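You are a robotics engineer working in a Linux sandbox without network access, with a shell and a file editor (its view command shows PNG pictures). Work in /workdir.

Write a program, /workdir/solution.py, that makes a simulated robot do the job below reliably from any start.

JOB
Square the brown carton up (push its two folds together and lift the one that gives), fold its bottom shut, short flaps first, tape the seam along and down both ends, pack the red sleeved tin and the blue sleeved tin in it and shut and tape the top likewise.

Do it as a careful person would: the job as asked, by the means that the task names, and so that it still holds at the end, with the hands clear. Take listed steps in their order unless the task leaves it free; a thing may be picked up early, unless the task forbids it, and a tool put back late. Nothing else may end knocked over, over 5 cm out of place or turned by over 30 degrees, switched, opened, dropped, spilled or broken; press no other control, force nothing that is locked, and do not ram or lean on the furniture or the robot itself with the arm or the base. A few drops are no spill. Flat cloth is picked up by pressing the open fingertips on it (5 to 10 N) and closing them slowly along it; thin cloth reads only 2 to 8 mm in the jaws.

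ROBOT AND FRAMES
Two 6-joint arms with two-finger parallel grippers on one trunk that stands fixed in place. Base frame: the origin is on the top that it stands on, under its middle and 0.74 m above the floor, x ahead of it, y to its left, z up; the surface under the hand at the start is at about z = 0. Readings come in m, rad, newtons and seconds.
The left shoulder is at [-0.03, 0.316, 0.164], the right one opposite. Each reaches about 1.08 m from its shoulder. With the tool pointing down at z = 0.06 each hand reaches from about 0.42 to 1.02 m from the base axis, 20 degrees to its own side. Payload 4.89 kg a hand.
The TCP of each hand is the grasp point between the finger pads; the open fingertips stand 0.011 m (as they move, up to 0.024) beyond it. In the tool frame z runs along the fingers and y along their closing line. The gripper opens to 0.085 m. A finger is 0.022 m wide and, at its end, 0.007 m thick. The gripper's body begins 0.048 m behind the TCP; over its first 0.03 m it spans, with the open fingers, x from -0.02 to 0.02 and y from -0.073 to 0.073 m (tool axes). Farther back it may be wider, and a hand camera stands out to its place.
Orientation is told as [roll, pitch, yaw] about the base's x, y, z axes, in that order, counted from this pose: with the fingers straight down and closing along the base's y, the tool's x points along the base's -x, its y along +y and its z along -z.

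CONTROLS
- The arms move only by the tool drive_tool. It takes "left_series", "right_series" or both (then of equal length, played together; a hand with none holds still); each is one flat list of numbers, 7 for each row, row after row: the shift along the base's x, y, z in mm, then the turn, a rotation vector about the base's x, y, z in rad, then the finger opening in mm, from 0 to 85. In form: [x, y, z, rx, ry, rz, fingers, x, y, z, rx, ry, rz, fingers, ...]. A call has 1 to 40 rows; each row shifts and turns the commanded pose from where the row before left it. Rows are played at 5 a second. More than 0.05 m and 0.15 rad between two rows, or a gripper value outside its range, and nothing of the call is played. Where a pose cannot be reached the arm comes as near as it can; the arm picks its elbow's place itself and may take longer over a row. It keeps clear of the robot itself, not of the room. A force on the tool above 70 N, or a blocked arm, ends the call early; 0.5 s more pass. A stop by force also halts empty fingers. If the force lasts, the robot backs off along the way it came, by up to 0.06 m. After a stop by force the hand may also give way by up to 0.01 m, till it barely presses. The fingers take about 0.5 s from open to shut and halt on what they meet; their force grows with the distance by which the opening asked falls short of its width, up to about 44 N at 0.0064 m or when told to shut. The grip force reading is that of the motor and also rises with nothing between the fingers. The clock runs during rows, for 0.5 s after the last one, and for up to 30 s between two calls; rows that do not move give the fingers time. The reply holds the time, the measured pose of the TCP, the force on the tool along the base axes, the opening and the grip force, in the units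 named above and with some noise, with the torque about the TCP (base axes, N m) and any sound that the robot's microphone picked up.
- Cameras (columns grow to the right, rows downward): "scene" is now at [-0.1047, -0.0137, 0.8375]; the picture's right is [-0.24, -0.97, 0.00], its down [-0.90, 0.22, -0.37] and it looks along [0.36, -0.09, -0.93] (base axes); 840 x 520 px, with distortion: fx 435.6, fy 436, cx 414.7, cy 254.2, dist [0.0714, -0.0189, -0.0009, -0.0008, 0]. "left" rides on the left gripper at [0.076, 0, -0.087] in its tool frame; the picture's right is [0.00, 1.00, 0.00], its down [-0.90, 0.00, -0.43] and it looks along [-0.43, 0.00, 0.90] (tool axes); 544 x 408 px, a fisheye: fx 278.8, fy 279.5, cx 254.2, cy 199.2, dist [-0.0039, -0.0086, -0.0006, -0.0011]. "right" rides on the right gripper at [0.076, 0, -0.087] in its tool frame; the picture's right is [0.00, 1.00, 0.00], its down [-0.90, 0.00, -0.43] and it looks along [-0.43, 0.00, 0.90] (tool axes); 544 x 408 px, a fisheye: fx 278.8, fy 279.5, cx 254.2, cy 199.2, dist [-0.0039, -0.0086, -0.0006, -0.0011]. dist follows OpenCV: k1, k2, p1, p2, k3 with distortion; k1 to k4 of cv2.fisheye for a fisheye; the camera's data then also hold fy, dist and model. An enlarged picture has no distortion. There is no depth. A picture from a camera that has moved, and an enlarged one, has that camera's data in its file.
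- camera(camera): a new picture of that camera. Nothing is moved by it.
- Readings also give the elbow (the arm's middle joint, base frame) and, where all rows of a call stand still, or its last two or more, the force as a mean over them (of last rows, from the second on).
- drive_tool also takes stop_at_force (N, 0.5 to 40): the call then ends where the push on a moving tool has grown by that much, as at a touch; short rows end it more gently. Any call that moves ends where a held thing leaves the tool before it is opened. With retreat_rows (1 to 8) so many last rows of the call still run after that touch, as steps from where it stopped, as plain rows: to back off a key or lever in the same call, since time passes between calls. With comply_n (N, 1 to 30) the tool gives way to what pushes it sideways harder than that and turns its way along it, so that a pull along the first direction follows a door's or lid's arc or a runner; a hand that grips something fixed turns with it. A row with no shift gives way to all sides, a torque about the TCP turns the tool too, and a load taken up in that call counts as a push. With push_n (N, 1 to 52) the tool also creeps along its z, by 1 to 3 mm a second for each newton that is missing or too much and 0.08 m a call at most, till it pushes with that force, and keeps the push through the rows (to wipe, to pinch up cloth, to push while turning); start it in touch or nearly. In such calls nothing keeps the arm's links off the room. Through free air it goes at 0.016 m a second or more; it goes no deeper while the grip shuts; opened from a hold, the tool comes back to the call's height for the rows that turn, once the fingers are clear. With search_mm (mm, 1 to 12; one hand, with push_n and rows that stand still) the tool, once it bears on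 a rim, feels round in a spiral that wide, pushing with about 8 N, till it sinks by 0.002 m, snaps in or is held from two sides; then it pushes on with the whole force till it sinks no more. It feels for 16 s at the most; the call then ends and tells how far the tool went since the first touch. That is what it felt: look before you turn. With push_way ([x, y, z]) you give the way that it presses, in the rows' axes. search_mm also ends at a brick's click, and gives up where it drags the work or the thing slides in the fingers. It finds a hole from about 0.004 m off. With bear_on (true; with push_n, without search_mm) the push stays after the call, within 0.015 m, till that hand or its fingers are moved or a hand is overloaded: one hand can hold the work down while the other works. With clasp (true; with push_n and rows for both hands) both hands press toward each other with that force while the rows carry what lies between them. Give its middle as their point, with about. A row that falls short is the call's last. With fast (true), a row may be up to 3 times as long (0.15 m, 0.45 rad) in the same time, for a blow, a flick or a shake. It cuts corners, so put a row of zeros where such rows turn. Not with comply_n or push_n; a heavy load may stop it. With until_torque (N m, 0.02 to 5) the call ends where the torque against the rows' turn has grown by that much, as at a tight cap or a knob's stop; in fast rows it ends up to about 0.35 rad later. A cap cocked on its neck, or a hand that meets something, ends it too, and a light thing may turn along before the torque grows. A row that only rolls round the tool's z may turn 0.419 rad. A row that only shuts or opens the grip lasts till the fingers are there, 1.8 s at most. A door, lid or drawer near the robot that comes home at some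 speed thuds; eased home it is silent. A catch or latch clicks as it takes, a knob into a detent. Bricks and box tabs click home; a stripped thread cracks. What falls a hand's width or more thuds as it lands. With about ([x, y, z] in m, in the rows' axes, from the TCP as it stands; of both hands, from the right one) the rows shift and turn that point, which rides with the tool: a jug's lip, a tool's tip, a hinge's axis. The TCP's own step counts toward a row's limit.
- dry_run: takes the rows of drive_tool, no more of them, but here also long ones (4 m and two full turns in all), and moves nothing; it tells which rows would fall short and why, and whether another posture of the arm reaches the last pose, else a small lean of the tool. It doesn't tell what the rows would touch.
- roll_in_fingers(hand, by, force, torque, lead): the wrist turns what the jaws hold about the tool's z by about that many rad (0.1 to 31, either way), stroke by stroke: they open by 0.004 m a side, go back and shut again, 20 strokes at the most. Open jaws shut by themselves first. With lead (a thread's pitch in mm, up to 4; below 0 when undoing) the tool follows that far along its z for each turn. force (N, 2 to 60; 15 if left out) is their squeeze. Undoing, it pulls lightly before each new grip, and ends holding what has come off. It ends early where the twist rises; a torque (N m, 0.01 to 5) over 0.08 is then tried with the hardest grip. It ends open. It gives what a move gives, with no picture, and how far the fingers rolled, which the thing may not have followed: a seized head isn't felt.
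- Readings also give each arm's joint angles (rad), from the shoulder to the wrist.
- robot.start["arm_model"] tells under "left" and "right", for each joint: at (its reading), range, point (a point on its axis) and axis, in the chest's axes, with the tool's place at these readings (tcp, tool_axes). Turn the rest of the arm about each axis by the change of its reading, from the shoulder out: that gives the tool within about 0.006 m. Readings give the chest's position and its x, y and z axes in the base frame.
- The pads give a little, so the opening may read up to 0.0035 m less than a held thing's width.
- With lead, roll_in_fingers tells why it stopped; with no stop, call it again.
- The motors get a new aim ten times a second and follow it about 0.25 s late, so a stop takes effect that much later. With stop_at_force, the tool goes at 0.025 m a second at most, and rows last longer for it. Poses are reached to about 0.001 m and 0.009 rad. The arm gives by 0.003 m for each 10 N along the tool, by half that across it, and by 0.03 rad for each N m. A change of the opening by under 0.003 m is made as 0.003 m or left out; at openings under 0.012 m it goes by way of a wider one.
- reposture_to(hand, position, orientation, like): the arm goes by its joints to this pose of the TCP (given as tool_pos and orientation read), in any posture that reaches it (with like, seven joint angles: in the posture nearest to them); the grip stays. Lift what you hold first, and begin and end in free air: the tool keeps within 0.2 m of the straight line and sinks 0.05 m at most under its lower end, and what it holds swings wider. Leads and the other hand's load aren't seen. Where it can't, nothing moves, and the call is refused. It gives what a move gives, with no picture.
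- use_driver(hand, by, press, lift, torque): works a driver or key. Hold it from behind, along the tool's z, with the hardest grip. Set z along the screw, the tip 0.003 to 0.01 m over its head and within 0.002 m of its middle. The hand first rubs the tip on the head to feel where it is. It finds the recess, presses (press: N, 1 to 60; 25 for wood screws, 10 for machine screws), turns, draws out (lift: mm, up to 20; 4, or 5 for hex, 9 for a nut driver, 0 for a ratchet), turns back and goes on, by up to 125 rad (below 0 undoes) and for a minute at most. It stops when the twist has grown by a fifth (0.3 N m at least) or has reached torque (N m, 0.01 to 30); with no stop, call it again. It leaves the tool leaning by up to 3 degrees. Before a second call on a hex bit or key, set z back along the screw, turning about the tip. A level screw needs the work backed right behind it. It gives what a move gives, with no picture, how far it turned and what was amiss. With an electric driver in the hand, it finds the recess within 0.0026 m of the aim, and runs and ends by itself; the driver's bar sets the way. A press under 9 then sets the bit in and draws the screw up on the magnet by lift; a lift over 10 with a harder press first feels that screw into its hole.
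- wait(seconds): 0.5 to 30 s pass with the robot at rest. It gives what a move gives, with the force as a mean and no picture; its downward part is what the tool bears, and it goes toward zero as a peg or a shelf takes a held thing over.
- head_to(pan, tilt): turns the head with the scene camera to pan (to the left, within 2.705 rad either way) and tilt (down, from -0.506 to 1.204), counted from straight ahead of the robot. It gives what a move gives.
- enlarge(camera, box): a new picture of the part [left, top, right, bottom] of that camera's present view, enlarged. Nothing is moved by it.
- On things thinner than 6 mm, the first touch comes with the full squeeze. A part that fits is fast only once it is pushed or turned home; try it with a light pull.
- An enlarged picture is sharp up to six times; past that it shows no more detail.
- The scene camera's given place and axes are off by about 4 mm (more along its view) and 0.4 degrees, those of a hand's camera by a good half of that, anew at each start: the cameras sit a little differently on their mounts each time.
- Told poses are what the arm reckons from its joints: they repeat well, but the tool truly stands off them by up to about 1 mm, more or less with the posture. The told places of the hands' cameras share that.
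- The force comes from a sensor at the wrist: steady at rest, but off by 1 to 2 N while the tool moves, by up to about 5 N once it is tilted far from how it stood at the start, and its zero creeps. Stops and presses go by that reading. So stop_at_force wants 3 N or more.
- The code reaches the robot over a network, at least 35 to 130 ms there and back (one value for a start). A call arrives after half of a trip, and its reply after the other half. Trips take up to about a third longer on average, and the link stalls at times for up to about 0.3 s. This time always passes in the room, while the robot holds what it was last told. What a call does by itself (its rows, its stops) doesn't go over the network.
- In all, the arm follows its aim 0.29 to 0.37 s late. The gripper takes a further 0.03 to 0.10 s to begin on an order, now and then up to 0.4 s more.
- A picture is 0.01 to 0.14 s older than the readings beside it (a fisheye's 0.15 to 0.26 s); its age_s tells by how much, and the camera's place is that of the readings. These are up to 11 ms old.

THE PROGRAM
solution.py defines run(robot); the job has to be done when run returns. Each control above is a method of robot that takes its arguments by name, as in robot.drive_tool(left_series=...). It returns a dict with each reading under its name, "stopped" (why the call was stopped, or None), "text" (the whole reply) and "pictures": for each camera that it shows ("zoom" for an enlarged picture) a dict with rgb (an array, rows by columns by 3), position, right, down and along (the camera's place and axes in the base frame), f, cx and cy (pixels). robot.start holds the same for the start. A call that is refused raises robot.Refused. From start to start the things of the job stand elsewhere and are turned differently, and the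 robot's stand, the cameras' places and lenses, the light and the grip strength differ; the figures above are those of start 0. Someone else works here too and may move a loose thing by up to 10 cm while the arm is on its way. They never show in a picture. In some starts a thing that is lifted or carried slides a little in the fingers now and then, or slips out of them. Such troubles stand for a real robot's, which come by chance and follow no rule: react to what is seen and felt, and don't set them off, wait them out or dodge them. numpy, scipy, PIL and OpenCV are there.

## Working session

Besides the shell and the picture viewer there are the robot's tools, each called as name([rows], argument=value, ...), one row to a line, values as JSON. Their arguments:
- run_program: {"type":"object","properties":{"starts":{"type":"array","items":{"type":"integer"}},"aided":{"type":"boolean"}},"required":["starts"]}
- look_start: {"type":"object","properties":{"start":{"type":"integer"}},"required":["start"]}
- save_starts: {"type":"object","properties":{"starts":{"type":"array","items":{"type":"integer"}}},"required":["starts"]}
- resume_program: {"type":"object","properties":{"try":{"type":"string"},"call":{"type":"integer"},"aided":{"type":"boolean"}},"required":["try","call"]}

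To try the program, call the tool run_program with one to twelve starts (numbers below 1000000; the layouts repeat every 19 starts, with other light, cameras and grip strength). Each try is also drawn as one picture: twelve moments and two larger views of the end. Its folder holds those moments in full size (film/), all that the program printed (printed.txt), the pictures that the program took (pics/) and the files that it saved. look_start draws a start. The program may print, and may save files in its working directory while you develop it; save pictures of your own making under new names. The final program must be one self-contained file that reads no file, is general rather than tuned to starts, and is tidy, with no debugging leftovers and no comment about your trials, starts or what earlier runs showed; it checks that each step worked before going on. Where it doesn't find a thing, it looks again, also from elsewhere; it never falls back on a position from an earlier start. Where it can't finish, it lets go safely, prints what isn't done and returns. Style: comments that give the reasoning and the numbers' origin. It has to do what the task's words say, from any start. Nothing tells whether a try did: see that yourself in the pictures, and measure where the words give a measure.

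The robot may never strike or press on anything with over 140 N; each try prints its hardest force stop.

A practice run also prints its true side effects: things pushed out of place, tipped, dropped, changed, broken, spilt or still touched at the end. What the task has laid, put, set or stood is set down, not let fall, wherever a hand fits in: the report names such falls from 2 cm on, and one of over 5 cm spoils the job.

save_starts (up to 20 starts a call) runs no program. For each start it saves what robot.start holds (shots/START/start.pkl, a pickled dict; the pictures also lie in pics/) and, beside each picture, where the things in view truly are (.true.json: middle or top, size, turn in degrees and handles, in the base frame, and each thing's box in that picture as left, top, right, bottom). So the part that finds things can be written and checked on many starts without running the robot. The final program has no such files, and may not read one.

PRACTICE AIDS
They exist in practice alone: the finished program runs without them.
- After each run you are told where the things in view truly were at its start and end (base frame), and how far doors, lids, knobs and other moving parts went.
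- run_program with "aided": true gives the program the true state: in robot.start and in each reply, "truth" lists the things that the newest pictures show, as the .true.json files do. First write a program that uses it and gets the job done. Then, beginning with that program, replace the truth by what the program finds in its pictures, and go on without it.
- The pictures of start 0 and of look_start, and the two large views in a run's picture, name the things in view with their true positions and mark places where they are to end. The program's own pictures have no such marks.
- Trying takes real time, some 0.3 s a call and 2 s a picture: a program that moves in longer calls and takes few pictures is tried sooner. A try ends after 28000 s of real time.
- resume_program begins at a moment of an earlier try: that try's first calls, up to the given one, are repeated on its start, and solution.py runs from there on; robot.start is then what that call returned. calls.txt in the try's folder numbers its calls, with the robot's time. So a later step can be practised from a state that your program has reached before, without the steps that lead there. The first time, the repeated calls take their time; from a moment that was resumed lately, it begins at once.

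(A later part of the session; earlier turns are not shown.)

```bash
cd /workdir; cat > /tmp/ed4.py <<'E'
import sys; sys.path.insert(0,'/tmp')
from ed1 import *
F='e_job.py'
cut(F,'''        ground, grips = box.ground(), []''','''        self.moving(move, way, footprint(-OUTER[0]''','''        ground, grips, folded = box.ground(), [], max(box.folded[2:]) > 20
        way, opening = [blend(ground, site, share) for share in sweep(0, 1, 0.25)], 0.03 if folded else 0.04
        rim = [pose([0, CARD / 2, FLAP - 0.012], leaning(X, lean, camera * X)) for lean in (0, 15, -15, 30, -30) for camera in (1, -1)]
        for crease, angle in map(box.long_flap, (1, -1)):
            grips += [inverse(ground) @ crease @ pose(0 * Z, turn(X, angle)) @ grip for grip in (corner_grips(1, -1) if folded else rim)]

        def moves_of(arm):
            with self.supposing(box=box.blocks()):   # it goes along with the hand, so it counts where it is gripped
                rooms = self.cell.rate(arm, [Move([drawn_back(ground @ grip, 0.06), ground @ grip]) for grip in grips], opening, work="box")
            moves = [Move([drawn_back(ground @ grip, 0.06), *[place @ grip for place in way], drawn_back(site @ grip, 0.06)])
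                     for grip, room in zip(grips, rooms) if room > 0.003]
            with self.supposing(without=["box"]):
                return [self.cell.choose(arm, moves, opening, work="box")]

        move, = self.best(self.cell.arms, moves_of, "to take the box by a flap")[1]
''')
sub(F,'        start = max(first, 15) + 15\n','        start = np.clip(first, 30, 75)\n')
sub(F,'''            box, score = find_box(picture, [self.box])
''','''            box, score = find_box(picture, [self.box, *self.shapes])
''')
sub(F,'''                self.set_box(box)
                raise Trouble("the box is not''','''                self.set_box(box, *self.shapes)
                raise Trouble("the box is not''')
E
python /tmp/ed4.py
python - <<'E'
s=open('/workdir/dev/spy.py').read()
i=s.index("_wrap(Eyes,'flat_carton'")
s=s[:i].replace("'box':None if s.job.box is None else [s.job.box.frame.tolist(),s.job.box.shut]","'box':None if s.job.box is None else _bx(s.job.box),'shapes':[_bx(b) for b in s.job.shapes],'by':[x.name for x in _tb.extract_stack()][-6:-1],'held':{k:(v[0],v[1].tolist()) for k,v in s.job.held.items()}")+'''def _bx(b): return [b.frame.tolist(),[int(x) for x in b.shut],[float(x) for x in b.folded],float(b.angle)]
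def _ub(v): return Box(np.array(v[0]),tuple(v[1]),tuple(v[2]),v[3])
_wrap(Eyes,'flat_carton',lambda r,s,p: log('  carton',_mm(r),'true',_true(SPY,'carton')))
_fa=find_again
def find_again(picture,name,places):
    r=_fa(picture,name,places)
    if r[1]<0.5 or not is_near(r[0],places[name],0.005,3): log('  again',name,_mm(r[0]),'%.2f'%r[1],'was',_mm(places[name]),'true',_true(SPY,name))
    return r
def _showbox(b):
    T=SPY.new; f=b.frame; t=T.get('brown carton'); i=T.get('brown carton inside'); tr=None; ax=0 if abs(f[2,0])<0.5 else 1
    if i is not None and abs(f[2,2])>0.9: tr=np.array(i['top'][:2]),i['yaw']
    elif t is not None: tr=(np.array(t['centre'])-turn(Z,wrapped(t['yaw']-heading(f[:3,ax]),90))@f[:3,:3]@[0,0.077,0])[:2],t['yaw']
    return '(%.0f %.0f %.1f) up%d %s a%.0f'%(f[0,3]*1000,f[1,3]*1000,heading(f[:3,ax]),b.upper_end,[round(x) for x in b.folded],b.angle)+('' if tr is None else ' err(%.0f %.0f %.1f)'%(*(f[:2,3]-tr[0])*1000,wrapped(heading(f[:3,ax])-tr[1],90)))
def _flaps(): return ' '.join('%s=%.0f'%(''.join(w[0] for w in k.split()[2:4]),t['now']) for k,t in sorted(SPY.new.items()) if 'now' in t and 'carton' in k)
_fb=find_box
def find_box(picture,shapes):
    r=_fb(picture,shapes); log('  find_box',_showbox(r[0]),'%.2f'%r[1]); return r
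_wrap(Eyes,'box',lambda r,*a: log('  BOX',_showbox(r[0]),_flaps()))
_wrap(Eyes,'tins_in',lambda r,*a: log('  TINS IN',r,[(k[:4],t['centre'],t['yaw']) for k,t in SPY.new.items() if 'sleeved' in k]))
_wrap(Eyes,'grip_on_gun',lambda r,s,a,g: log('  GUN IN HAND roller off',(apply(g@inverse(r),ROLLER)-ROLLER)*1000,'pitch %.1f'%np.degrees(twist(r,g)[1])))
_st=shows_tape
def shows_tape(p,b,*e):
    r=_st(p,b,*e); log('  TAPE',e,r); return r
_w=Cell.press
def _press(s,arm,direction,*a):
    _w(s,arm,direction,*a); j=SPY.job
    if len(arm.load): log('      roller',np.round(apply(inverse(j.box.ground())@s.left.tool@inverse(j.held['left'][1]),ROLLER)*1000,1),'F',np.round(j.box.ground()[:3,:3].T@(s.left.force-a[-1]),1))
Cell.press=_press
_b=Cell.begin
def _begin(c,*moves,**k): log('  rooms',[round(m.room*1000) for m in moves]); _b(c,*moves,**k)
Cell.begin=_begin
_init=Trouble.__init__
def _tinit(s,*a):
    _init(s,*a); fr=[x for x in _tb.extract_stack() if x.name not in('_run_code','_run_module_as_main','run_path','_run_module_code','run','<module>','_tinit','accomplish','w')]
    if not any(x.name in('best','will_do','rolling') for x in fr[:-1]): log('  !!TROUBLE',a,' '.join('%s:%d'%(x.name,x.lineno) for x in fr))
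Trouble.__init__=_tinit
def _state(job):
    d={k:v for k,v in job.__dict__.items() if k not in('cell','eyes','plan','left','right')}; d['box']=job.box and _bx(job.box); d['shapes']=[_bx(b) for b in job.shapes]
    return d,job.cell.blocks,job.cell.clutter,job.eyes.mount,job.eyes.pan,SPY.last,job.eyes.overview and {**job.eyes.overview.__dict__,'image':np.zeros((520,840,1),'u1'),'blurred':{}},[(a.aim,a.opening,a.load) for a in job.cell.arms]
def flaps(tag='',box=[300,120,520,300]):
    SPY.enlarge(camera='scene',box=box,debug=True); log('   ',tag,_flaps(),[(t['top'],t['yaw']) for k,t in SPY.new.items() if k=='brown carton inside'])
def dev_job(robot):
    global SPY
    SPY=Spy(robot); job=SPY.job=Job(SPY); SPY.cell=job.cell; SPY.step=''
    return job
def run(robot):
    first=0
    if globals().get('STATE'):
        import base64,zlib
        first,n,(d,blocks,clutter,mount,pan,*more,arms)=_pickle.loads(zlib.decompress(base64.b64decode(STATE)))
        REPLAY.update(_pickle.loads(zlib.decompress(base64.b64decode(REPLIES))))
        robot.start=more[0]
        job=dev_job(robot); SPY.n,job.cell.blocks,job.cell.clutter,job.eyes.mount,job.eyes.pan=n,blocks,clutter,mount,pan; job.__dict__.update(d)
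        job.box=job.box and _ub(job.box); job.shapes=[_ub(b) for b in job.shapes]
        for a,(a.aim,a.opening,a.load) in zip(job.cell.arms,arms): pass
        if more[1]: job.eyes.overview=Picture.__new__(Picture); job.eyes.overview.__dict__.update(more[1])
    else: job=dev_job(robot)
    t0=_time.time(); done=[]
    steps=[('survey',job.survey),('plan',job.choose_sites)]+[(s[0],partial(job.accomplish,s[1:])) for s in job.steps()]
    try:
        for k,(what,step) in list(enumerate(steps))[first:globals().get('LAST')]:
            _pickle.dump((k,SPY.n,_state(job)),open('state%02d.pkl'%k,'wb')); SPY.step=what
            log('STEP %d %s real %.0f'%(k,what,_time.time()-t0)); done.append('%d@%d'%(k,SPY.n)); step()
            if k==1: log('  sites W',_mm(job.taping_site),'T',_mm(job.turning_site),job.sense,'S',_mm(job.squaring_site),job.slide,'gun',_mm(job.gun_spot))
        _pickle.dump((k+1,SPY.n,_state(job)),open('state%02d.pkl'%(k+1),'wb')); print('done')
    except Trouble as e:
        print('GAVE UP in',k,what,':',e,[(x.name,x.lineno) for x in _tb.extract_tb(e.__traceback__)][1:])
        try: SPY.camera(camera='scene',debug=True)
        except Exception: pass
    print('steps',' '.join(done[-3:]),'real %.0f'%(_time.time()-t0))
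'''
open('/workdir/dev/spy.py','w').write(s)

s=open('/workdir/dev/kmock.py').read()
s=s[:s.index('def go(k):')]+'''def go(k,seed=None):
    """seed: also move one thing by 10 cm at a random approach"""
    rob=Rob(k); places,bench,clutter=pickle.load(open('/workdir/dev/surv/%d.pkl'%k,'rb')); tall={'bench':bench}
    rng=np.random.default_rng(seed); when=[-1 if seed is None else rng.integers(0,24) if seed>=100 else seed]; notes=[]
    def disturb(name):
        when[0]-=1
        if when[0]!=-1: return
        c=job.cell
        for _ in range(500):
            a=rng.random()*6.283; step=np.array([[0.095*np.cos(a),0.095*np.sin(a),rng.uniform(-20,20)]])
            f0=job.box.frame if name=='box' else job.places[name]; mid=S.pose(S.X*S.FLAT_MIDDLE*(name=='carton')); f=S.shifted(f0@mid,step)[0]@np.linalg.inv(mid)
            pts=job.box.points() if name=='box' else S.CARTON_POINTS if name=='carton' else S.BALLS[name]
            if job.plan.floor_room([f],pts,[name]).min()>0.012:
                notes.append('MOVED %s in "%s" to %s'%(name,rob.step,np.round(f[:2,3],2).tolist()))
                if name=='box': job.set_box(job.box.but(frame=f))
                else: job.set_place(name,f)
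                return f
    class Eyes:
        def __init__(s,cell): s.cell=cell
        def survey(s):
            c=s.cell; c.blocks.update(tall); c.clutter=clutter
            c.drive({a:[S.raised(a.aim,0.42-a.aim[2,3])] for a in c.arms}); c.fold_back(*c.arms)
            return places
        def loose_thing(s,name,places,arm):
            job.set_place(name,places[name]); f=disturb(name)
            if f is None: rob.held[arm.side]=0.022 if name=='gun' else 0.057
            return places[name] if f is None else f
        def grip_on_gun(s,a,g): return g
    rooms={}
    if not hasattr(S.Cell,'begin0'): S.Cell.begin0=S.Cell.begin; S.Cell.grip0=S.Cell.grip; S.Cell.drive0=S.Cell.drive
    def begin(c,*m,**k): rooms[rob.step]=min(rooms.get(rob.step,1),*[x.room for x in m]); S.Cell.begin0(c,*m,**k)
    def grip(c,arm,op):
        fr=traceback.extract_stack()[-2].name
        if op==0 and fr=='pick': rob.held[arm.side]=0.022 if arm.opening<0.06 else 0.057
        if op==0 and fr=='pinch': rob.held[arm.side]=0.0036
        S.Cell.grip0(c,arm,op)
    def drive(c,paths,*a,**k):
        S.Cell.drive0(c,paths,*a,**k); fr=[f for f in traceback.extract_stack() if f.filename=='SRC']
        f=next((f for f in fr if f.name in('roll','square')),None)
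        if f:   # forces as if in touch
            n=drive.count[f.lineno]=drive.count.get(f.lineno,0); line=src.split('\\n')[f.lineno-1]
            if 'pair, 2, 3' in line or 'squeeze, -' in line: c.right.force=c.right.force+8*S.unit((c.right.tool-c.left.tool)[:3,3])
    drive.count={}
    S.Cell.begin=begin; S.Cell.grip=grip; S.Cell.drive=drive; S.Eyes=Eyes; S.Cell.press=lambda *a: None
    def check(j):
        if traceback.extract_stack()[-2].name!='let_go' and disturb('box' if j.box else 'carton') is not None: raise S.Trouble('moved')
    def look(j):
        j.packed|=set(j.missing())
        if j.box:
            j.forget('carton'); b=j.box
            if j.shapes and j.shapes[0].folded[2]>max(40,b.folded[2]+5): b=j.shapes[0]
            j.set_box(b)
            if b.folded[2]>80:
                try: j.cell.begin(j.plan.peeking(b))
                except S.Trouble: notes.append('nopeek')
                j.set_box(S.Box(b.frame,b.shut+(b.upper_end,)))
        j.cell.fold_back(*j.cell.arms)
    S.Job.check_in_place=check; S.Job.look_around=look
    if not hasattr(S.Planner,'sliding0'): S.Planner.sliding0=S.Planner.sliding
    def sliding(p,*a):
        r=S.Planner.sliding0(p,*a)
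        if not r or len(r)>8: notes.append('gunway%d'%len(r or []))
        return r
    S.Planner.sliding=sliding; S.print=lambda m: notes.append(m[30:-1]) if 'moved' not in m and 'not where' not in m else None
    job=S.Job(rob); t0=time.time(); out=''
    try:
        for what,step in [('survey',job.survey),('plan',job.choose_sites)]+[(s[0],S.partial(job.accomplish,s[1:])) for s in job.steps()]:
            rob.step=what
            cache='/tmp/plan%d.pkl'%k; keys='taping_site turning_site sense squaring_site slide gun_spot reserved'.split()
            if what=='plan' and seed is not None: job.__dict__.update(pickle.load(open(cache,'rb'))); continue
            step()
            if what=='plan':
                pickle.dump({x:getattr(job,x) for x in keys},open(cache,'wb')); P=lambda f: np.round(S.table_place(f),2).tolist()
                out+=' W%s S%s T%s%+d gun%s %.0fs'%(P(job.taping_site),P(job.squaring_site)+[job.slide],P(job.turning_site),job.sense,P(job.gun_spot),time.time()-t0)
        res='OK'
    except Exception as e:
        res='FAIL %s: %r %s'%(what,e,[(f.name,f.lineno) for f in traceback.extract_tb(e.__traceback__) if f.filename=='SRC'][-3:])
    go.job=job
    print(k,'' if seed is None else seed,res,'sim %.0f cpu %.0f'%(rob.t,time.time()-t0),out.replace(', ',','),list(dict.fromkeys(notes)) or '',{k[-12:]:round(v*1000) for k,v in rooms.items() if v<0.006} or '',rob.low[:1] or '',flush=True)
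if __name__=='__main__':
    for k in sys.argv[1:]: go(*map(int,k.split(':')))
'''
s=s.replace("heard='snap'","heard='rip snap'")
open('/workdir/dev/kmock.py','w').write(s)
E
OMP_NUM_THREADS=1 python dev/kmock.py 16
```

```text
16  OK sim 763 cpu 19  W[0.29,-0.0,45.0] S[0.29,-0.04,-83.0,0] T[0.29,-0.0,45.0]+1 gun[0.24,-0.24,165.0] 9s ['gunway24']  
```

```bash
cd /workdir; python dev/build.py dev
```

```text
(no output)
```

run_program(starts=[48,51], aided=true)

```text
start 48: the program ran to its end; ended at 882 s after 353 calls; force stops 0; side effects: none; picture: runs/056_start48/film.png
truly, at the start (base frame, m): brown carton middle [0.331, 0.018, 0.002], turned -94.0 degrees; red sleeved tin middle [0.183, 0.247, 0.021], turned 105.0 degrees; brown carton inside top [0.286, 0.021, 0.079], turned -94.0 degrees; blue sleeved tin middle [0.397, 0.302, 0.021], turned -60.0 degrees; leaflet middle [0.584, -0.051, 0.133], turned -88.0 degrees; round pie tin middle [0.62, 0.43, 0.023], turned -90.0 degrees; leaflet middle [0.597, 0.75, 0.133], turned -90.0 degrees; end handle middle [0.425, 0.482, 0.009], turned -90.0 degrees; brown carton back top flap middle [0.41, -0.137, 0.011], turned to 0.0 degrees (shut 90.0, open 0.0); brown carton front top flap middle [0.419, 0.012, 0.002], turned to 0.0 degrees (shut 90.0, open 0.0); brown carton left top flap middle [0.417, 0.038, 0.008], turned to 0.0 degrees (shut 90.0, open 0.0); end handle middle [0.425, 0.407, 0.009], turned -90.0 degrees; tack pin middle [0.324, 0.495, 0.025], turned -90.0 degrees; tack pin middle [0.324, 0.45, 0.025], turned -90.0 degrees; round pie tin middle [0.615, 0.305, 0.023], turned -90.0 degrees; flat strap middle [0.466, 0.75, 0.015], turned -90.0 degrees
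truly, at the end (base frame, m): brown carton middle [0.238, 0.053, 0.127], turned -136.0 degrees; red sleeved tin middle [0.111, 0.189, 0.021], turned 6.0 degrees; brown carton inside top [0.291, -0.002, 0.171], turned -136.0 degrees; blue sleeved tin middle [0.397, 0.302, 0.021], turned -60.0 degrees
truly, parts that move: brown carton back top flap turns from 90 (shut) to 0 (open) degrees: 0 at the start, 0 to 2.1 on the way, 1 at the end; brown carton front top flap turns from 90 (shut) to 0 (open) degrees: 0 at the start, 0 to 1.2 on the way, 0.7 at the end; brown carton left top flap turns from 90 (shut) to 0 (open) degrees: 0 at the start, 0 to 0 on the way, 0 at the end; brown carton left bottom flap turns from 90 (shut) to 0 (open) degrees: 0 at the start, 0 to 116.5 on the way, 90 at the end; brown carton front bottom flap turns from 90 (shut) to 0 (open) degrees: 0 at the start, -0.3 to 90.3 on the way, 90.3 at the end; brown carton left wall turns from 90 (shut) to 0 (open) degrees: 2 at the start, 2 to 135 on the way, 89.3 at the end; brown carton back bottom flap turns from 90 (shut) to 0 (open) degrees: 0 at the start, 0 to 90.3 on the way, 90.2 at the end; brown carton back wall turns from 90 (shut) to 0 (open) degrees: 178 at the start, 45 to 178 on the way, 90.7 at the end
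GAVE UP in 6 tape the bottom : it did not work in 4 tries [('accomplish', 2151)]
steps 4@65 5@100 6@130 real 1204

start 51: the program ran to its end; ended at 184 s after 79 calls; force stops 0; side effects: none; picture: runs/056_start51/film.png
truly, at the start (base frame, m): brown carton middle [0.281, -0.216, 0.002], turned -113.0 degrees; red sleeved tin middle [0.181, 0.02, 0.021], turned -172.0 degrees; brown carton inside top [0.24, -0.199, 0.079], turned -113.0 degrees; blue sleeved tin middle [0.428, 0.068, 0.021], turned 66.0 degrees; leaflet middle [0.522, -0.263, 0.133], turned -98.0 degrees; round pie tin middle [0.565, 0.055, 0.023], turned -90.0 degrees; brown carton back top flap middle [0.305, -0.389, 0.011], turned to 0.0 degrees (shut 90.0, open 0.0); end handle middle [0.375, 0.157, 0.009], turned -90.0 degrees; round pie tin middle [0.57, 0.18, 0.023], turned -90.0 degrees; brown carton front top flap middle [0.363, -0.251, 0.002], turned to 0.0 degrees (shut 90.0, open 0.0); brown carton left top flap middle [0.369, -0.226, 0.008], turned to 0.0 degrees (shut 90.0, open 0.0); thumb nut middle [0.274, 0.145, 0.018], turned -90.0 degrees; round pie tin middle [0.57, -0.65, 0.023], turned -90.0 degrees; end handle middle [0.375, 0.232, 0.009], turned -90.0 degrees; tack pin middle [0.274, 0.2, 0.025], turned -90.0 degrees; brown carton back wall middle [0.223, -0.355, 0.011], turned to 178.0 degrees (shut 90.0, open 0.0)
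truly, at the end (base frame, m): brown carton middle [0.203, -0.062, 0.002], turned -73.0 degrees; red sleeved tin middle [-0.016, 0.219, 0.021], turned 135.0 degrees; brown carton inside top [0.161, -0.076, 0.079], turned -73.0 degrees; blue sleeved tin middle [0.041, 0.134, 0.021], turned -45.0 degrees
truly, parts that move: brown carton back top flap turns from 90 (shut) to 0 (open) degrees: 0 at the start, 0 to 0 on the way, 0 at the end; brown carton front top flap turns from 90 (shut) to 0 (open) degrees: 0 at the start, 0 to 0.1 on the way, 0.1 at the end; brown carton left top flap turns from 90 (shut) to 0 (open) degrees: 0 at the start, 0 to 0 on the way, 0 at the end; brown carton back wall turns from 90 (shut) to 0 (open) degrees: 178 at the start, 178 to 178 on the way, 178 at the end; brown carton left bottom flap turns from 90 (shut) to 0 (open) degrees: 0 at the start, 0 to 0.3 on the way, 0.2 at the end; brown carton front bottom flap turns from 90 (shut) to 0 (open) degrees: 0 at the start, 0 to 0.1 on the way, 0.1 at the end; brown carton left wall turns from 90 (shut) to 0 (open) degrees: 2 at the start, 2 to 2 on the way, 2 at the end; brown carton back bottom flap turns from 90 (shut) to 0 (open) degrees: 0 at the start, 0 to 0 on the way, 0 at the end
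GAVE UP in 2 square the carton : it did not work in 4 tries [('accomplish', 2151)]
steps 0@0 1@6 2@6 real 240
```

```bash
cd /workdir; grep -E '^(STEP|  )' runs/056_start51/log.txt | cut -c1-200; grep drag_carton runs/056_start51/log.txt | grep -v travel | cut -c1-150 | head -12; grep -E '^(STEP|  )' runs/056_start48/log.txt | grep -v roller\ \\[ | cut -c1-200
```

```text
STEP 0 survey real 0
  find gun (192 -590 -9.3) 0.51 true -
  find red tin (178 19 98.3) 0.54 true (181 20 -82.0)
  find blue tin (426 67 156.5) 0.55 true (428 68 156.0)
  find carton (278 -214 -112.6) 0.50 true (281 -216 -113.0)
STEP 1 plan real 12
  sites W (320 -18 55.0) T (258 0 25.0) 1 S (194 -60 -68.0) 0.08 gun (180 -200 150.0)
STEP 2 square the carton real 50
  rooms [29]
  find blue tin (428 67 155.9) 0.50 true (428 68 156.0)
  rooms [25]
  find gun (191 -587 -10.7) 0.51 true -
  find carton (282 -216 -113.1) 0.53 true (281 -216 -113.0)
  carton (278 -215 -112.7) true (281 -216 -113.0)
  find blue tin (28 153 3.5) 0.40 true (41 134 45.0)
  again blue tin (40 133 45.6) 0.44 was (42 135 45.0) true (41 134 45.0)
  find red tin (4 243 42.5) 0.43 true (-16 219 -135.0)
  again red tin (-13 227 43.6) 0.41 was (-16 218 45.0) true (-16 219 -135.0)
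  rooms [22]
  find carton (281 -217 -113.7) 0.45 true (281 -216 -113.0)
  again carton (281 -217 -113.7) 0.45 was (278 -215 -112.7) true (281 -216 -113.0)
  find gun (192 -590 -9.3) 0.51 true -
  find carton (205 -62 -74.1) 0.49 true (206 -64 -74.0)
  again carton (205 -62 -74.1) 0.49 was (194 -60 -68.0) true (206 -64 -74.0)
  carton (204 -63 -73.5) true (206 -64 -74.0)
  find blue tin (49 124 65.6) 0.42 true (41 134 45.0)
  again blue tin (40 133 45.4) 0.44 was (40 133 45.6) true (41 134 45.0)
  find red tin (2 243 45.3) 0.42 true (-16 219 -135.0)
  again red tin (-13 227 44.0) 0.41 was (-16 218 45.0) true (-16 219 -135.0)
  rooms [45]
  find carton (200 -63 -73.5) 0.44 true (206 -64 -74.0)
  again carton (201 -63 -73.2) 0.44 was (204 -63 -73.5) true (206 -64 -74.0)
  find gun (192 -590 -9.1) 0.51 true -
  find carton (204 -61 -73.5) 0.49 true (205 -63 -73.0)
  again carton (201 -63 -73.0) 0.47 was (194 -60 -68.0) true (205 -63 -73.0)
  carton (202 -63 -73.2) true (205 -63 -73.0)
  find blue tin (56 147 48.2) 0.38 true (41 134 45.0)
  again blue tin (40 133 45.6) 0.44 was (40 133 45.4) true (41 134 45.0)
  find red tin (3 243 45.2) 0.42 true (-16 219 -135.0)
  again red tin (-20 217 47.3) 0.40 was (-16 218 45.0) true (-16 219 -135.0)
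  rooms [45]
  find carton (200 -62 -73.0) 0.44 true (205 -63 -73.0)
  again carton (208 -62 -74.4) 0.43 was (202 -63 -73.2) true (205 -63 -73.0)
  find gun (192 -590 -9.1) 0.51 true -
  find carton (203 -61 -73.4) 0.49 true (204 -63 -73.0)
  again carton (203 -61 -73.3) 0.49 was (194 -60 -68.0) true (204 -63 -73.0)
  carton (202 -62 -72.9) true (204 -63 -73.0)
  find blue tin (55 147 46.6) 0.38 true (41 134 45.0)
  again blue tin (40 133 45.4) 0.44 was (40 133 45.6) true (41 134 45.0)
  find red tin (3 243 45.2) 0.42 true (-16 219 -135.0)
  again red tin (-14 227 44.3) 0.41 was (-16 218 45.0) true (-16 219 -135.0)
  rooms [45]
  find carton (199 -61 -72.0) 0.44 true (204 -63 -73.0)
  again carton (199 -62 -72.5) 0.44 was (202 -62 -72.9) true (204 -63 -73.0)
  find gun (192 -590 -9.3) 0.51 true -
  find carton (199 -62 -72.1) 0.49 true (203 -62 -73.0)
  again carton (203 -61 -73.0) 0.49 was (194 -60 -68.0) true (203 -62 -73.0)
  carton (201 -62 -72.5) true (203 -62 -73.0)
  find blue tin (49 124 65.5) 0.42 true (41 134 45.0)
  again blue tin (40 133 45.6) 0.44 was (40 133 45.4) true (41 134 45.0)
  find red tin (2 243 45.3) 0.42 true (-16 219 -135.0)
  again red tin (-14 227 44.8) 0.41 was (-16 218 45.0) true (-16 219 -135.0)
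  !!TROUBLE ('it did not work in 4 tries',) 
36 accomplish:2153/drag_carton:1889 t=97 |r p[263,-252,24] F[0.3,0.1,0.4] M[-0.04,0.04,0.0] w85.1
40 accomplish:2153/drag_carton:1893 t=108 |r p[211,-97,22] F[4.5,-1.9,10.6] M[0.02,-0.22,-0.04] w87.3
41 accomplish:2153/drag_carton:1894 t=109 |r p[209,-98,54] F[0.1,-0.1,-0.7] M[0.0,0.02,-0.03] w85.1 STOP stopped in row 3 (right hand): the held thing
42 accomplish:2153/drag_carton:1894 t=110 |r p[208,-97,82] F[0.1,0.2,-0.6] M[-0.02,0.03,-0.03] w85.1
48 accomplish:2153/drag_carton:1889 t=124 |r p[216,-101,24] F[0.7,0.2,0.4] M[-0.02,0.11,0.01] w85.1
51 accomplish:2153/drag_carton:1893 t=130 |r p[211,-97,22] F[2.6,-4.9,13.9] M[-0.21,-0.04,-0.06] w86.9
52 accomplish:2153/drag_carton:1894 t=131 |r p[209,-97,59] F[0.3,0.2,-0.1] M[-0.04,0.05,-0.02] w85.1 STOP stopped in row 3 (right hand): the held thin
53 accomplish:2153/drag_carton:1894 t=132 |r p[208,-98,82] F[0.3,0.0,-0.5] M[0.0,0.06,-0.03] w85.1
59 accomplish:2153/drag_carton:1889 t=146 |r p[214,-101,24] F[0.2,0.5,0.0] M[-0.07,0.04,-0.01] w85.1
62 accomplish:2153/drag_carton:1893 t=152 |r p[211,-97,22] F[2.7,-3.5,14.4] M[-0.1,0.0,-0.15] w86.6
63 accomplish:2153/drag_carton:1894 t=154 |r p[209,-98,62] F[0.2,0.0,-0.4] M[-0.01,0.05,-0.02] w85.1 STOP stopped in row 3 (right hand): the held thin
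64 accomplish:2153/drag_carton:1894 t=155 |r p[208,-97,82] F[0.6,0.2,-0.7] M[-0.04,0.1,-0.01] w85.1
STEP 0 survey real 0
  find gun (297 -317 -11.9) 0.60 true -
  find carton (330 20 -93.4) 0.58 true (331 18 -94.0)
  find blue tin (398 303 30.3) 0.63 true (397 302 30.0)
  find red tin (183 248 15.2) 0.53 true (183 247 -165.0)
STEP 1 plan real 13
  sites W (290 -4 45.0) T (290 -4 45.0) 1 S (303 80 -83.0) 0.08 gun (280 -240 165.0)
STEP 2 square the carton real 20
  rooms [21]
  find red tin (183 251 14.9) 0.49 true (183 247 -165.0)
  again red tin (183 251 14.7) 0.49 was (183 248 15.2) true (183 247 -165.0)
  carton (331 19 -93.8) true (331 18 -94.0)
  find red tin (111 187 96.6) 0.49 true (111 189 96.0)
  again red tin (111 188 -82.7) 0.49 was (113 183 -90.0) true (111 189 96.0)
  rooms [45]
  again carton (313 69 -88.4) 0.56 was (303 80 -83.0) true (312 68 -88.0)
  carton (312 69 -88.1) true (312 68 -88.0)
  find red tin (111 187 96.1) 0.50 true (111 189 96.0)
  again red tin (111 188 -83.3) 0.50 was (111 188 -82.7) true (111 189 96.0)
  rooms [14, 14]
  find_box (313 -10 -87.2) up0 [0, 0, 0, 0] a90 err(-1 -2 0.8) 0.72
  find red tin (111 188 97.0) 0.50 true (111 189 96.0)
  again red tin (112 188 -83.6) 0.50 was (111 188 -83.3) true (111 189 96.0)
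  find_box (313 -10 -87.1) up0 [0, 0, 0, 0] a90 err(-1 -2 0.9) 0.72
  BOX (314 -10 -88.2) up0 [0, 0, 0, 0] a90 err(0 -2 -0.2) 
STEP 3 stand it bottom up real 167
  rooms [25, 25]
  find_box (313 -10 -87.4) up0 [0, 0, 0, 0] a90 err(-1 -2 0.6) 0.71
  find red tin (110 187 97.0) 0.50 true (111 189 96.0)
  again red tin (111 188 -82.8) 0.50 was (112 188 -83.6) true (111 189 96.0)
  find_box (300 -1 -84.9) up-1 [0, 0, 0, 0] a90 err(0 -3 -2.9) 0.74
  BOX (304 -2 -84.4) up-1 [0, 0, 0, 0] a90 err(4 -4 -2.4) lb=0 rb=-0
STEP 4 fold the bottom's short flaps real 200
  rooms [45]
  find_box (301 -1 -85.9) up-1 [0, 0, 0, 0] a90 err(1 -3 -3.9) 0.58
  find red tin (111 188 97.5) 0.50 true (111 189 96.0)
  again red tin (111 189 -85.3) 0.49 was (111 188 -82.8) true (111 189 96.0)
  find_box (290 -5 -134.5) up-1 [0, 0, 0, 0] a90 err(-2 -2 0.5) 0.71
  BOX (289 -5 -135.1) up-1 [0, 0, 0, -3] a90 err(-3 -2 -0.1) bb=0 fb=-0 lb=0 rb=-0
  rooms [23]
  find gun (295 -321 -11.3) 0.46 true (293 -316 -11.0)
  again gun (295 -321 -11.2) 0.46 was (297 -317 -11.7) true (293 -316 -11.0)
  find red tin (111 187 96.0) 0.50 true (111 189 96.0)
  again red tin (111 188 -83.0) 0.50 was (111 189 -85.3) true (111 189 96.0)
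  find_box (290 -6 -135.6) up-1 [0, 0, 0, -3] a90 err(-2 -3 -0.6) 0.72
  BOX (289 -5 -135.2) up-1 [0, 0, 0, -3] a90 err(-3 -2 -0.2) bb=0 fb=-0 lb=0 rb=-0
  rooms [24, 24]
  find_box (289 -6 -135.5) up-1 [0, 0, 0, -3] a90 err(-3 -3 -0.5) 0.65
  find red tin (111 187 96.0) 0.50 true (111 189 96.0)
  find_box (291 -6 -136.2) up-1 [65, 65, 0, 0] a90 err(0 -3 -0.2) 0.67
  BOX (289 -5 -135.6) up-1 [72, 63, 0, -3] a90 err(-2 -2 0.4) bb=0 fb=-0
STEP 5 fold the bottom's long flaps real 281
  rooms [30, 30]
  find_box (288 -4 -135.1) up-1 [72, 63, 0, -3] a90 err(-3 -1 0.9) 0.60
  rooms [45]
  rooms [18]
  find red tin (111 187 96.5) 0.50 true (111 189 96.0)
  again red tin (111 189 -84.8) 0.50 was (111 189 -85.6) true (111 189 96.0)
  find_box (290 -6 -136.7) up-1 [72, 63, 52, 52] a90 err(-0 -2 0.3) 0.66
  BOX (288 -5 -136.6) up-1 [72, 63, 54, 51] a90 err(-1 -1 0.4) 
STEP 6 tape the bottom real 382
  rooms [15]
  find gun (278 -239 164.8) 0.50 true (284 -241 165.0)
  again gun (278 -239 164.7) 0.50 was (281 -242 164.3) true (284 -241 165.0)
  GUN IN HAND roller off [ 0.595   0.0006 -0.3242] pitch 0.1
  rooms [26]
  find_box (392 -106 -97.7) up-1 [72, 63, 54, 51] a90 err(102 -102 39.3) 0.46
  rooms [45]
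  find red tin (111 187 96.5) 0.50 true (111 189 96.0)
  again red tin (111 189 -85.0) 0.50 was (111 189 -84.8) true (111 189 96.0)
  find_box (291 -5 -136.3) up-1 [90, 90, 90, 90] a90 err(1 -2 0.7) 0.58
  BOX (290 -4 -136.2) up-1 [90, 90, 72, 63] a90 err(0 -1 0.8) 
  rooms [15]
  find gun (278 -240 164.0) 0.50 true (283 -241 164.0)
  again gun (278 -239 164.0) 0.50 was (280 -242 163.3) true (283 -241 164.0)
  GUN IN HAND roller off [ 0.1469  0.     -1.6457] pitch 1.4
  rooms [25]
  find_box (390 -104 -107.5) up-1 [90, 90, 72, 63] a90 err(100 -101 29.5) 0.45
  rooms [45]
  find red tin (111 187 97.6) 0.50 true (111 189 96.0)
  again red tin (111 187 -82.7) 0.49 was (111 189 -85.0) true (111 189 96.0)
  find_box (290 -5 -136.2) up-1 [90, 90, 72, 63] a90 err(-0 -3 0.8) 0.65
  BOX (290 -4 -136.3) up-1 [90, 90, 27, 63] a90 err(-0 -2 0.7) 
  rooms [15]
  find gun (276 -239 162.5) 0.49 true (281 -241 163.0)
  again gun (276 -239 162.7) 0.49 was (278 -242 162.3) true (281 -241 163.0)
  GUN IN HAND roller off [-1.0411  0.0026 -2.1766] pitch 1.2
  rooms [25]
  find_box (392 -105 -106.6) up-1 [90, 90, 27, 63] a90 err(102 -103 30.4) 0.45
  rooms [45]
  find red tin (111 188 97.5) 0.50 true (111 189 96.0)
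  find_box (289 -5 -136.0) up-1 [90, 90, 27, 63] a90 err(-2 -3 0.0) 0.68
  BOX (290 -4 -136.1) up-1 [90, 90, 27, 63] a90 err(-1 -2 -0.1) 
  rooms [10]
  find gun (274 -239 162.1) 0.50 true (280 -241 162.0)
  again gun (274 -239 162.1) 0.50 was (277 -242 161.7) true (280 -241 162.0)
  GUN IN HAND roller off [ 0.1407 -0.0027 -0.851 ] pitch 0.7
  rooms [25]
  find_box (392 -105 -106.3) up-1 [90, 90, 27, 63] a90 err(101 -103 29.7) 0.45
  rooms [45]
  find red tin (111 187 96.0) 0.50 true (111 189 96.0)
  again red tin (111 187 -83.7) 0.50 was (111 187 -83.6) true (111 189 96.0)
  find_box (290 -5 -135.9) up-1 [90, 90, 27, 63] a90 err(-1 -3 0.1) 0.67
  BOX (290 -4 -136.0) up-1 [90, 90, 27, 63] a90 err(-1 -2 -0.0) 
  !!TROUBLE ('it did not work in 4 tries',) 
```

```bash
cd /workdir; cat >> dev/see.py <<'E'
def box_of(v): return S.Box(np.array(v[0]),tuple(v[1]),tuple(v[2]),v[3])
def masked(p,D):
    rgb=D['rgb'].copy(); m=p.image[...,3]<0.5; rgb[m]=(rgb[m]*0.6+np.array([0,0,90])).astype('u1'); return rgb
E
cat > /tmp/v1.py <<'E'
import sys; sys.path.insert(0,'dev')
from see import *
ims=[]
A=shots('runs/056_start48'); Z=[x for x in A if x[0]['cam']=='zoom' and x[0]['step'].startswith('tape')]
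ims+=[Z[0][1]['rgb'],Z[3][1]['rgb']]
l,D,f=[x for x in A if 'check_in_place' in x[0]['by'] and x[0]['step'].startswith('tape')][0]; p=picture_of(l,D); rgb=masked(p,D); b=box_of(l['box']); overlay(p,rgb,S.box_outline(b,p),b.frame); ims.append(rgb[60:320,200:620])
l,D,f=[x for x in shots('runs/056_start51') if x[0]['cam']=='scene' and 'look' in x[0]['by']][-1]; p=picture_of(l,D); rgb=masked(p,D)
for n in S.TINS: overlay(p,rgb,S.OUTLINES[n],true_place(l,n))
ims.append(rgb[200:460,130:550])
sheet(ims,2,800)
E
python /tmp/v1.py
```

```text
(no output)
```

View /workdir/v/a.png

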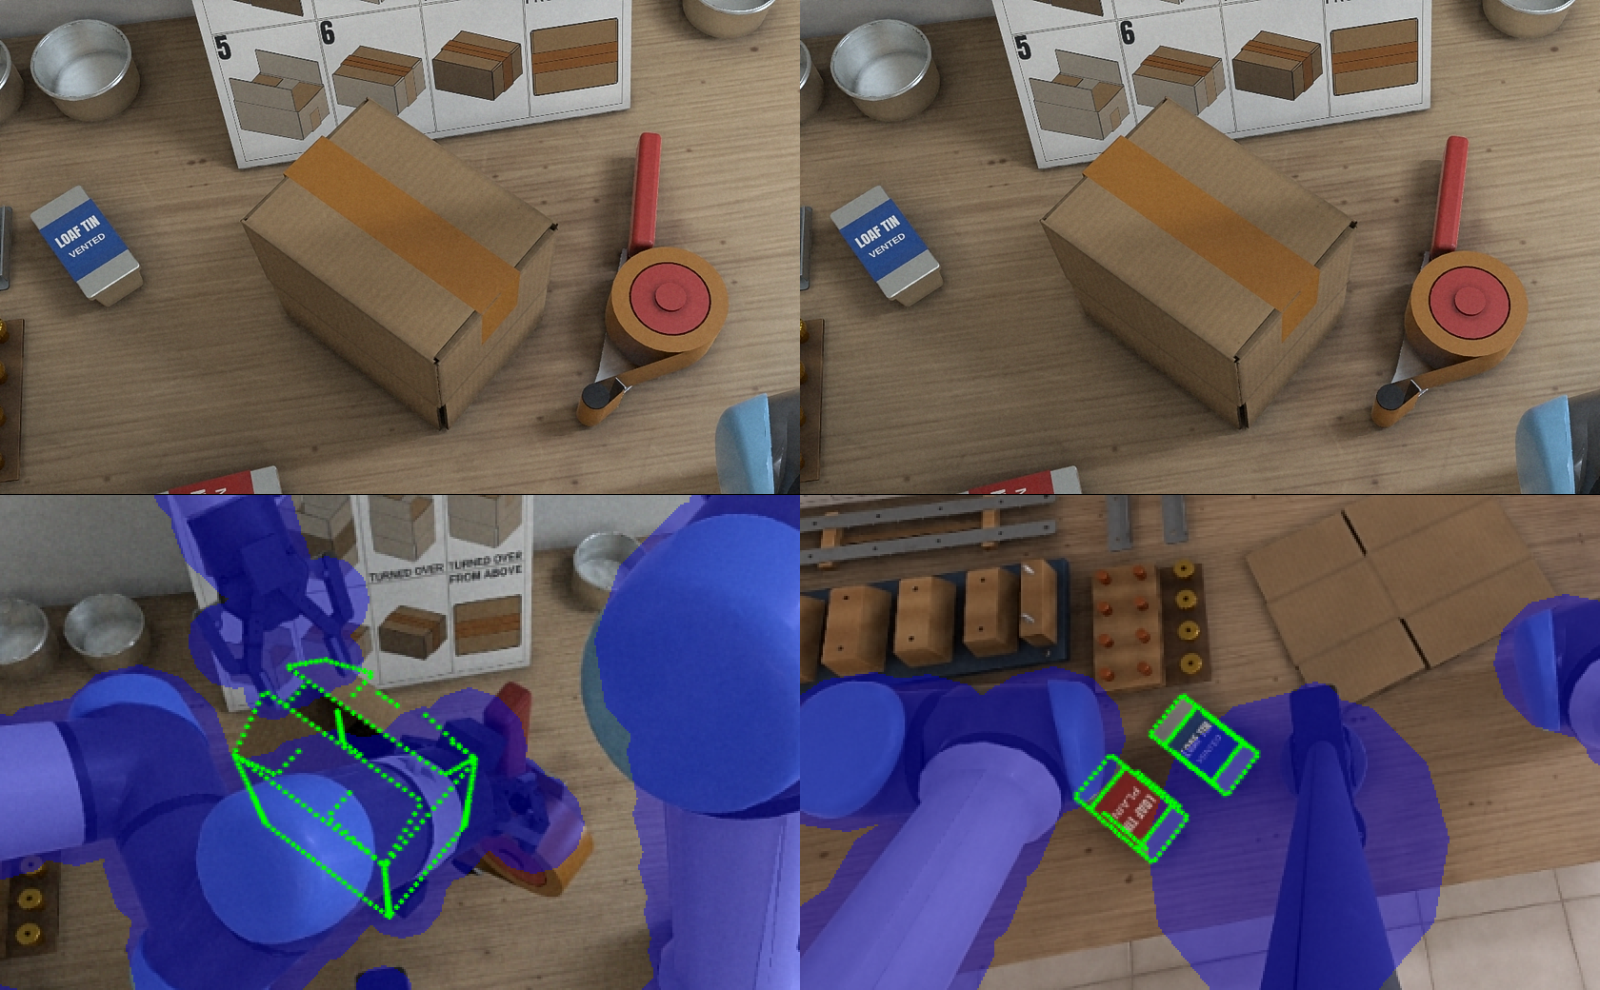

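```bash
cd /workdir; cat > /tmp/b3.py <<'E'
import sys; sys.path.insert(0,'dev')
from see import *
def zooms(r):
    for l,D,f in shots(r):
        if l['cam']=='zoom' and l.get('box'): yield l,D,f
truthf={'stand':(0,0,0,0)}
A=list(zooms('runs/056_start48'))
F=[None,(0,0,0,0),(0,0,0,0),(0,0,0,0),(65,65,0,0),(65,65,52,52),(90,90,90,90)]
for (l,D,f),fo in zip(A,F):
    if fo is None: continue
    p=picture_of(l,D); b=box_of(l['box']).but(folded=fo); b,s=S.fit_box(p,b,(0.018,7)); print(f[-12:],l['step'],fo,'%.3f'%s)
    for k in range(4):
        if k<2 and fo[2]>30: continue
        ang=list(range(-12,91,3)); sc=[];n=[]
        for a in ang:
            x=b.but(folded=fo[:k]+(a,)+fo[k+1:]); o=S.box_outline(x,p); sc.append(o.score(p,x.frame[None],0.003)[0]); n.append(o.pieces)
        sc=np.array(sc); n=np.array(n); ang=np.array(ang); near=abs(ang-fo[k])<=10
        print('   ',k,*['c%s: %d/%d m%.2f'%(c,ang[near][v[near].argmax()],ang[~near][v[~near].argmax()],v[near].max()-v[~near].max()) for c,v in((0.33,(sc-0.33)*n),(0.5,(sc-0.5)*n),('mean',sc*n.mean()))],n.min(),n.max())
print('hand pictures')
for l,D,f in shots('runs/052_start48'):
    if l['cam'] in('left','right') and l.get('box') and not l['step'].startswith('fetch'):
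        p=picture_of(l,D); b=S.Box(np.array(l['box'][0]),tuple(l['box'][1]))
        if l['step']=='long flaps': b=b.but(folded=(65,65,0,0))
        if l['step'].startswith('tape'): b=b.but(folded=(65,65,52,52))
        def ev(b):
            g,s=S.fit_box(p,b,(0.006,2)); o=S.box_outline(g,p); n=(p.sample(S.apply(g.frame,o.groups[0][1][0].reshape(-1,3)),0.002)[1].reshape(-1,4).min(1)>0.95).sum()
            return '%.2f(%d/%d seen %.2f)'%(s,n,o.pieces,(s*o.pieces-0.33*(o.pieces-n))/max(n,1))
        print(f[-13:],l['step'][:12],ev(b),'off',*[ev(b.but(frame=S.shifted(b.frame,np.array([d]))[0])) for d in([.09,0,10],[0,.09,-10],[-.06,-.06,0])])
E
OMP_NUM_THREADS=1 python /tmp/b3.py
```

```text
082_zoom.png stand it bottom up (0, 0, 0, 0) 0.722
    0 c0.33: 0/15 m1.08 c0.5: 0/15 m0.91 cmean: 0/15 m0.63 67 76
    1 c0.33: -3/-12 m3.16 c0.5: -3/-12 m3.16 cmean: -3/90 m2.33 66 76
    2 c0.33: 0/12 m5.04 c0.5: 0/12 m3.34 cmean: 0/12 m0.99 66 76
    3 c0.33: 0/39 m0.09 c0.5: 0/-12 m0.23 cmean: 0/-12 m0.23 72 82
095_zoom.png fold the bottom's short flaps (0, 0, 0, 0) 0.693
    0 c0.33: 0/12 m2.58 c0.5: 0/12 m2.58 cmean: 0/12 m2.61 77 81
    1 c0.33: 0/30 m2.30 c0.5: 0/12 m2.72 cmean: 0/12 m2.27 73 81
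    2 c0.33: 0/90 m3.70 c0.5: 0/12 m3.84 cmean: 0/24 m3.88 77 83
    3 c0.33: -3/27 m3.26 c0.5: -3/-12 m3.35 cmean: -3/12 m3.24 72 82
110_zoom.png fold the bottom's short flaps (0, 0, 0, 0) 0.700
    0 c0.33: 0/12 m2.96 c0.5: 0/12 m2.96 cmean: 0/12 m2.99 77 81
    1 c0.33: 0/-12 m2.01 c0.5: 0/-12 m2.01 cmean: 0/-12 m1.98 73 81
    2 c0.33: 0/84 m3.68 c0.5: 0/12 m3.88 cmean: 0/12 m4.00 77 83
    3 c0.33: -3/-12 m2.54 c0.5: -3/-12 m2.54 cmean: -3/-12 m2.53 72 82
122_zoom.png fold the bottom's short flaps (65, 65, 0, 0) 0.642
    0 c0.33: 72/78 m-0.02 c0.5: 72/78 m-0.02 cmean: 72/78 m-0.02 74 78
    1 c0.33: 63/30 m-0.62 c0.5: 63/30 m0.23 cmean: 66/6 m0.39 74 82
    2 c0.33: 0/-12 m2.54 c0.5: 0/-12 m2.37 cmean: 0/-12 m2.28 72 81
    3 c0.33: -3/27 m2.99 c0.5: -3/24 m2.66 cmean: -3/24 m2.28 69 76
156_zoom.png fold the bottom's long flaps (65, 65, 52, 52) 0.622
    2 c0.33: 60/63 m1.19 c0.5: 54/63 m1.32 cmean: 54/63 m1.44 71 80
    3 c0.33: 54/27 m1.38 c0.5: 54/27 m1.89 cmean: 54/15 m1.91 73 81
216_zoom.png tape the bottom (90, 90, 90, 90) 0.530
    2 c0.33: 81/78 m-1.09 c0.5: 81/72 m-2.23 cmean: 81/72 m-3.33 72 87
    3 c0.33: 81/63 m-3.45 c0.5: 81/63 m-3.45 cmean: 81/63 m-3.47 81 88
hand pictures
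/087_left.png stand it bot 0.61(21/30 seen 0.73) off 0.44(22/30 seen 0.48) 0.33(22/30 seen 0.33) 0.34(19/30 seen 0.35)
088_right.png stand it bot 0.48(17/30 seen 0.59) off 0.44(19/30 seen 0.50) 0.28(15/32 seen 0.22) 0.35(18/30 seen 0.37)
/102_left.png steer 0.70(76/84 seen 0.74) off 0.50(65/79 seen 0.53) 0.44(50/84 seen 0.52) 0.35(43/82 seen 0.36)
/134_left.png short flaps 0.55(27/58 seen 0.79) off 0.50(56/72 seen 0.55) 0.44(42/66 seen 0.50) 0.30(19/54 seen 0.25)
135_right.png short flaps 0.51(32/58 seen 0.66) off 0.27(34/68 seen 0.20) 0.33(34/68 seen 0.34) 0.26(59/74 seen 0.25)
/146_left.png long flaps 0.50(38/68 seen 0.64) off 0.28(22/66 seen 0.18) 0.37(19/54 seen 0.43) 0.50(49/68 seen 0.57)
147_right.png long flaps 0.51(52/64 seen 0.55) off 0.38(50/60 seen 0.39) 0.38(38/58 seen 0.41) 0.35(57/68 seen 0.35)
158_right.png long flaps 0.45(21/42 seen 0.57) off 0.31(22/52 seen 0.28) 0.29(21/40 seen 0.25) 0.31(30/42 seen 0.30)
/168_left.png long flaps 0.50(41/54 seen 0.55) off 0.37(36/48 seen 0.39) 0.32(30/58 seen 0.31) 0.35(42/68 seen 0.36)
/181_left.png tape the bot 0.40(13/59 seen 0.65) off 0.35(8/59 seen 0.49) 0.38(11/59 seen 0.61) 0.32(9/42 seen 0.29)
/187_left.png tape the bot 0.39(11/59 seen 0.64) off 0.33(0/58 seen -0.00) 0.35(5/59 seen 0.56) 0.33(11/59 seen 0.32)
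/246_left.png tape the bot 0.61(21/38 seen 0.83) off 0.39(26/38 seen 0.42) 0.38(19/38 seen 0.43) 0.38(25/38 seen 0.40)
/250_left.png turn the box 0.32(22/40 seen 0.32) off 0.33(24/40 seen 0.33) 0.35(39/51 seen 0.35) 0.51(22/51 seen 0.75)
251_right.png turn the box 0.31(12/40 seen 0.27) off 0.29(10/40 seen 0.17) 0.28(15/40 seen 0.19) 0.51(25/40 seen 0.62)
```

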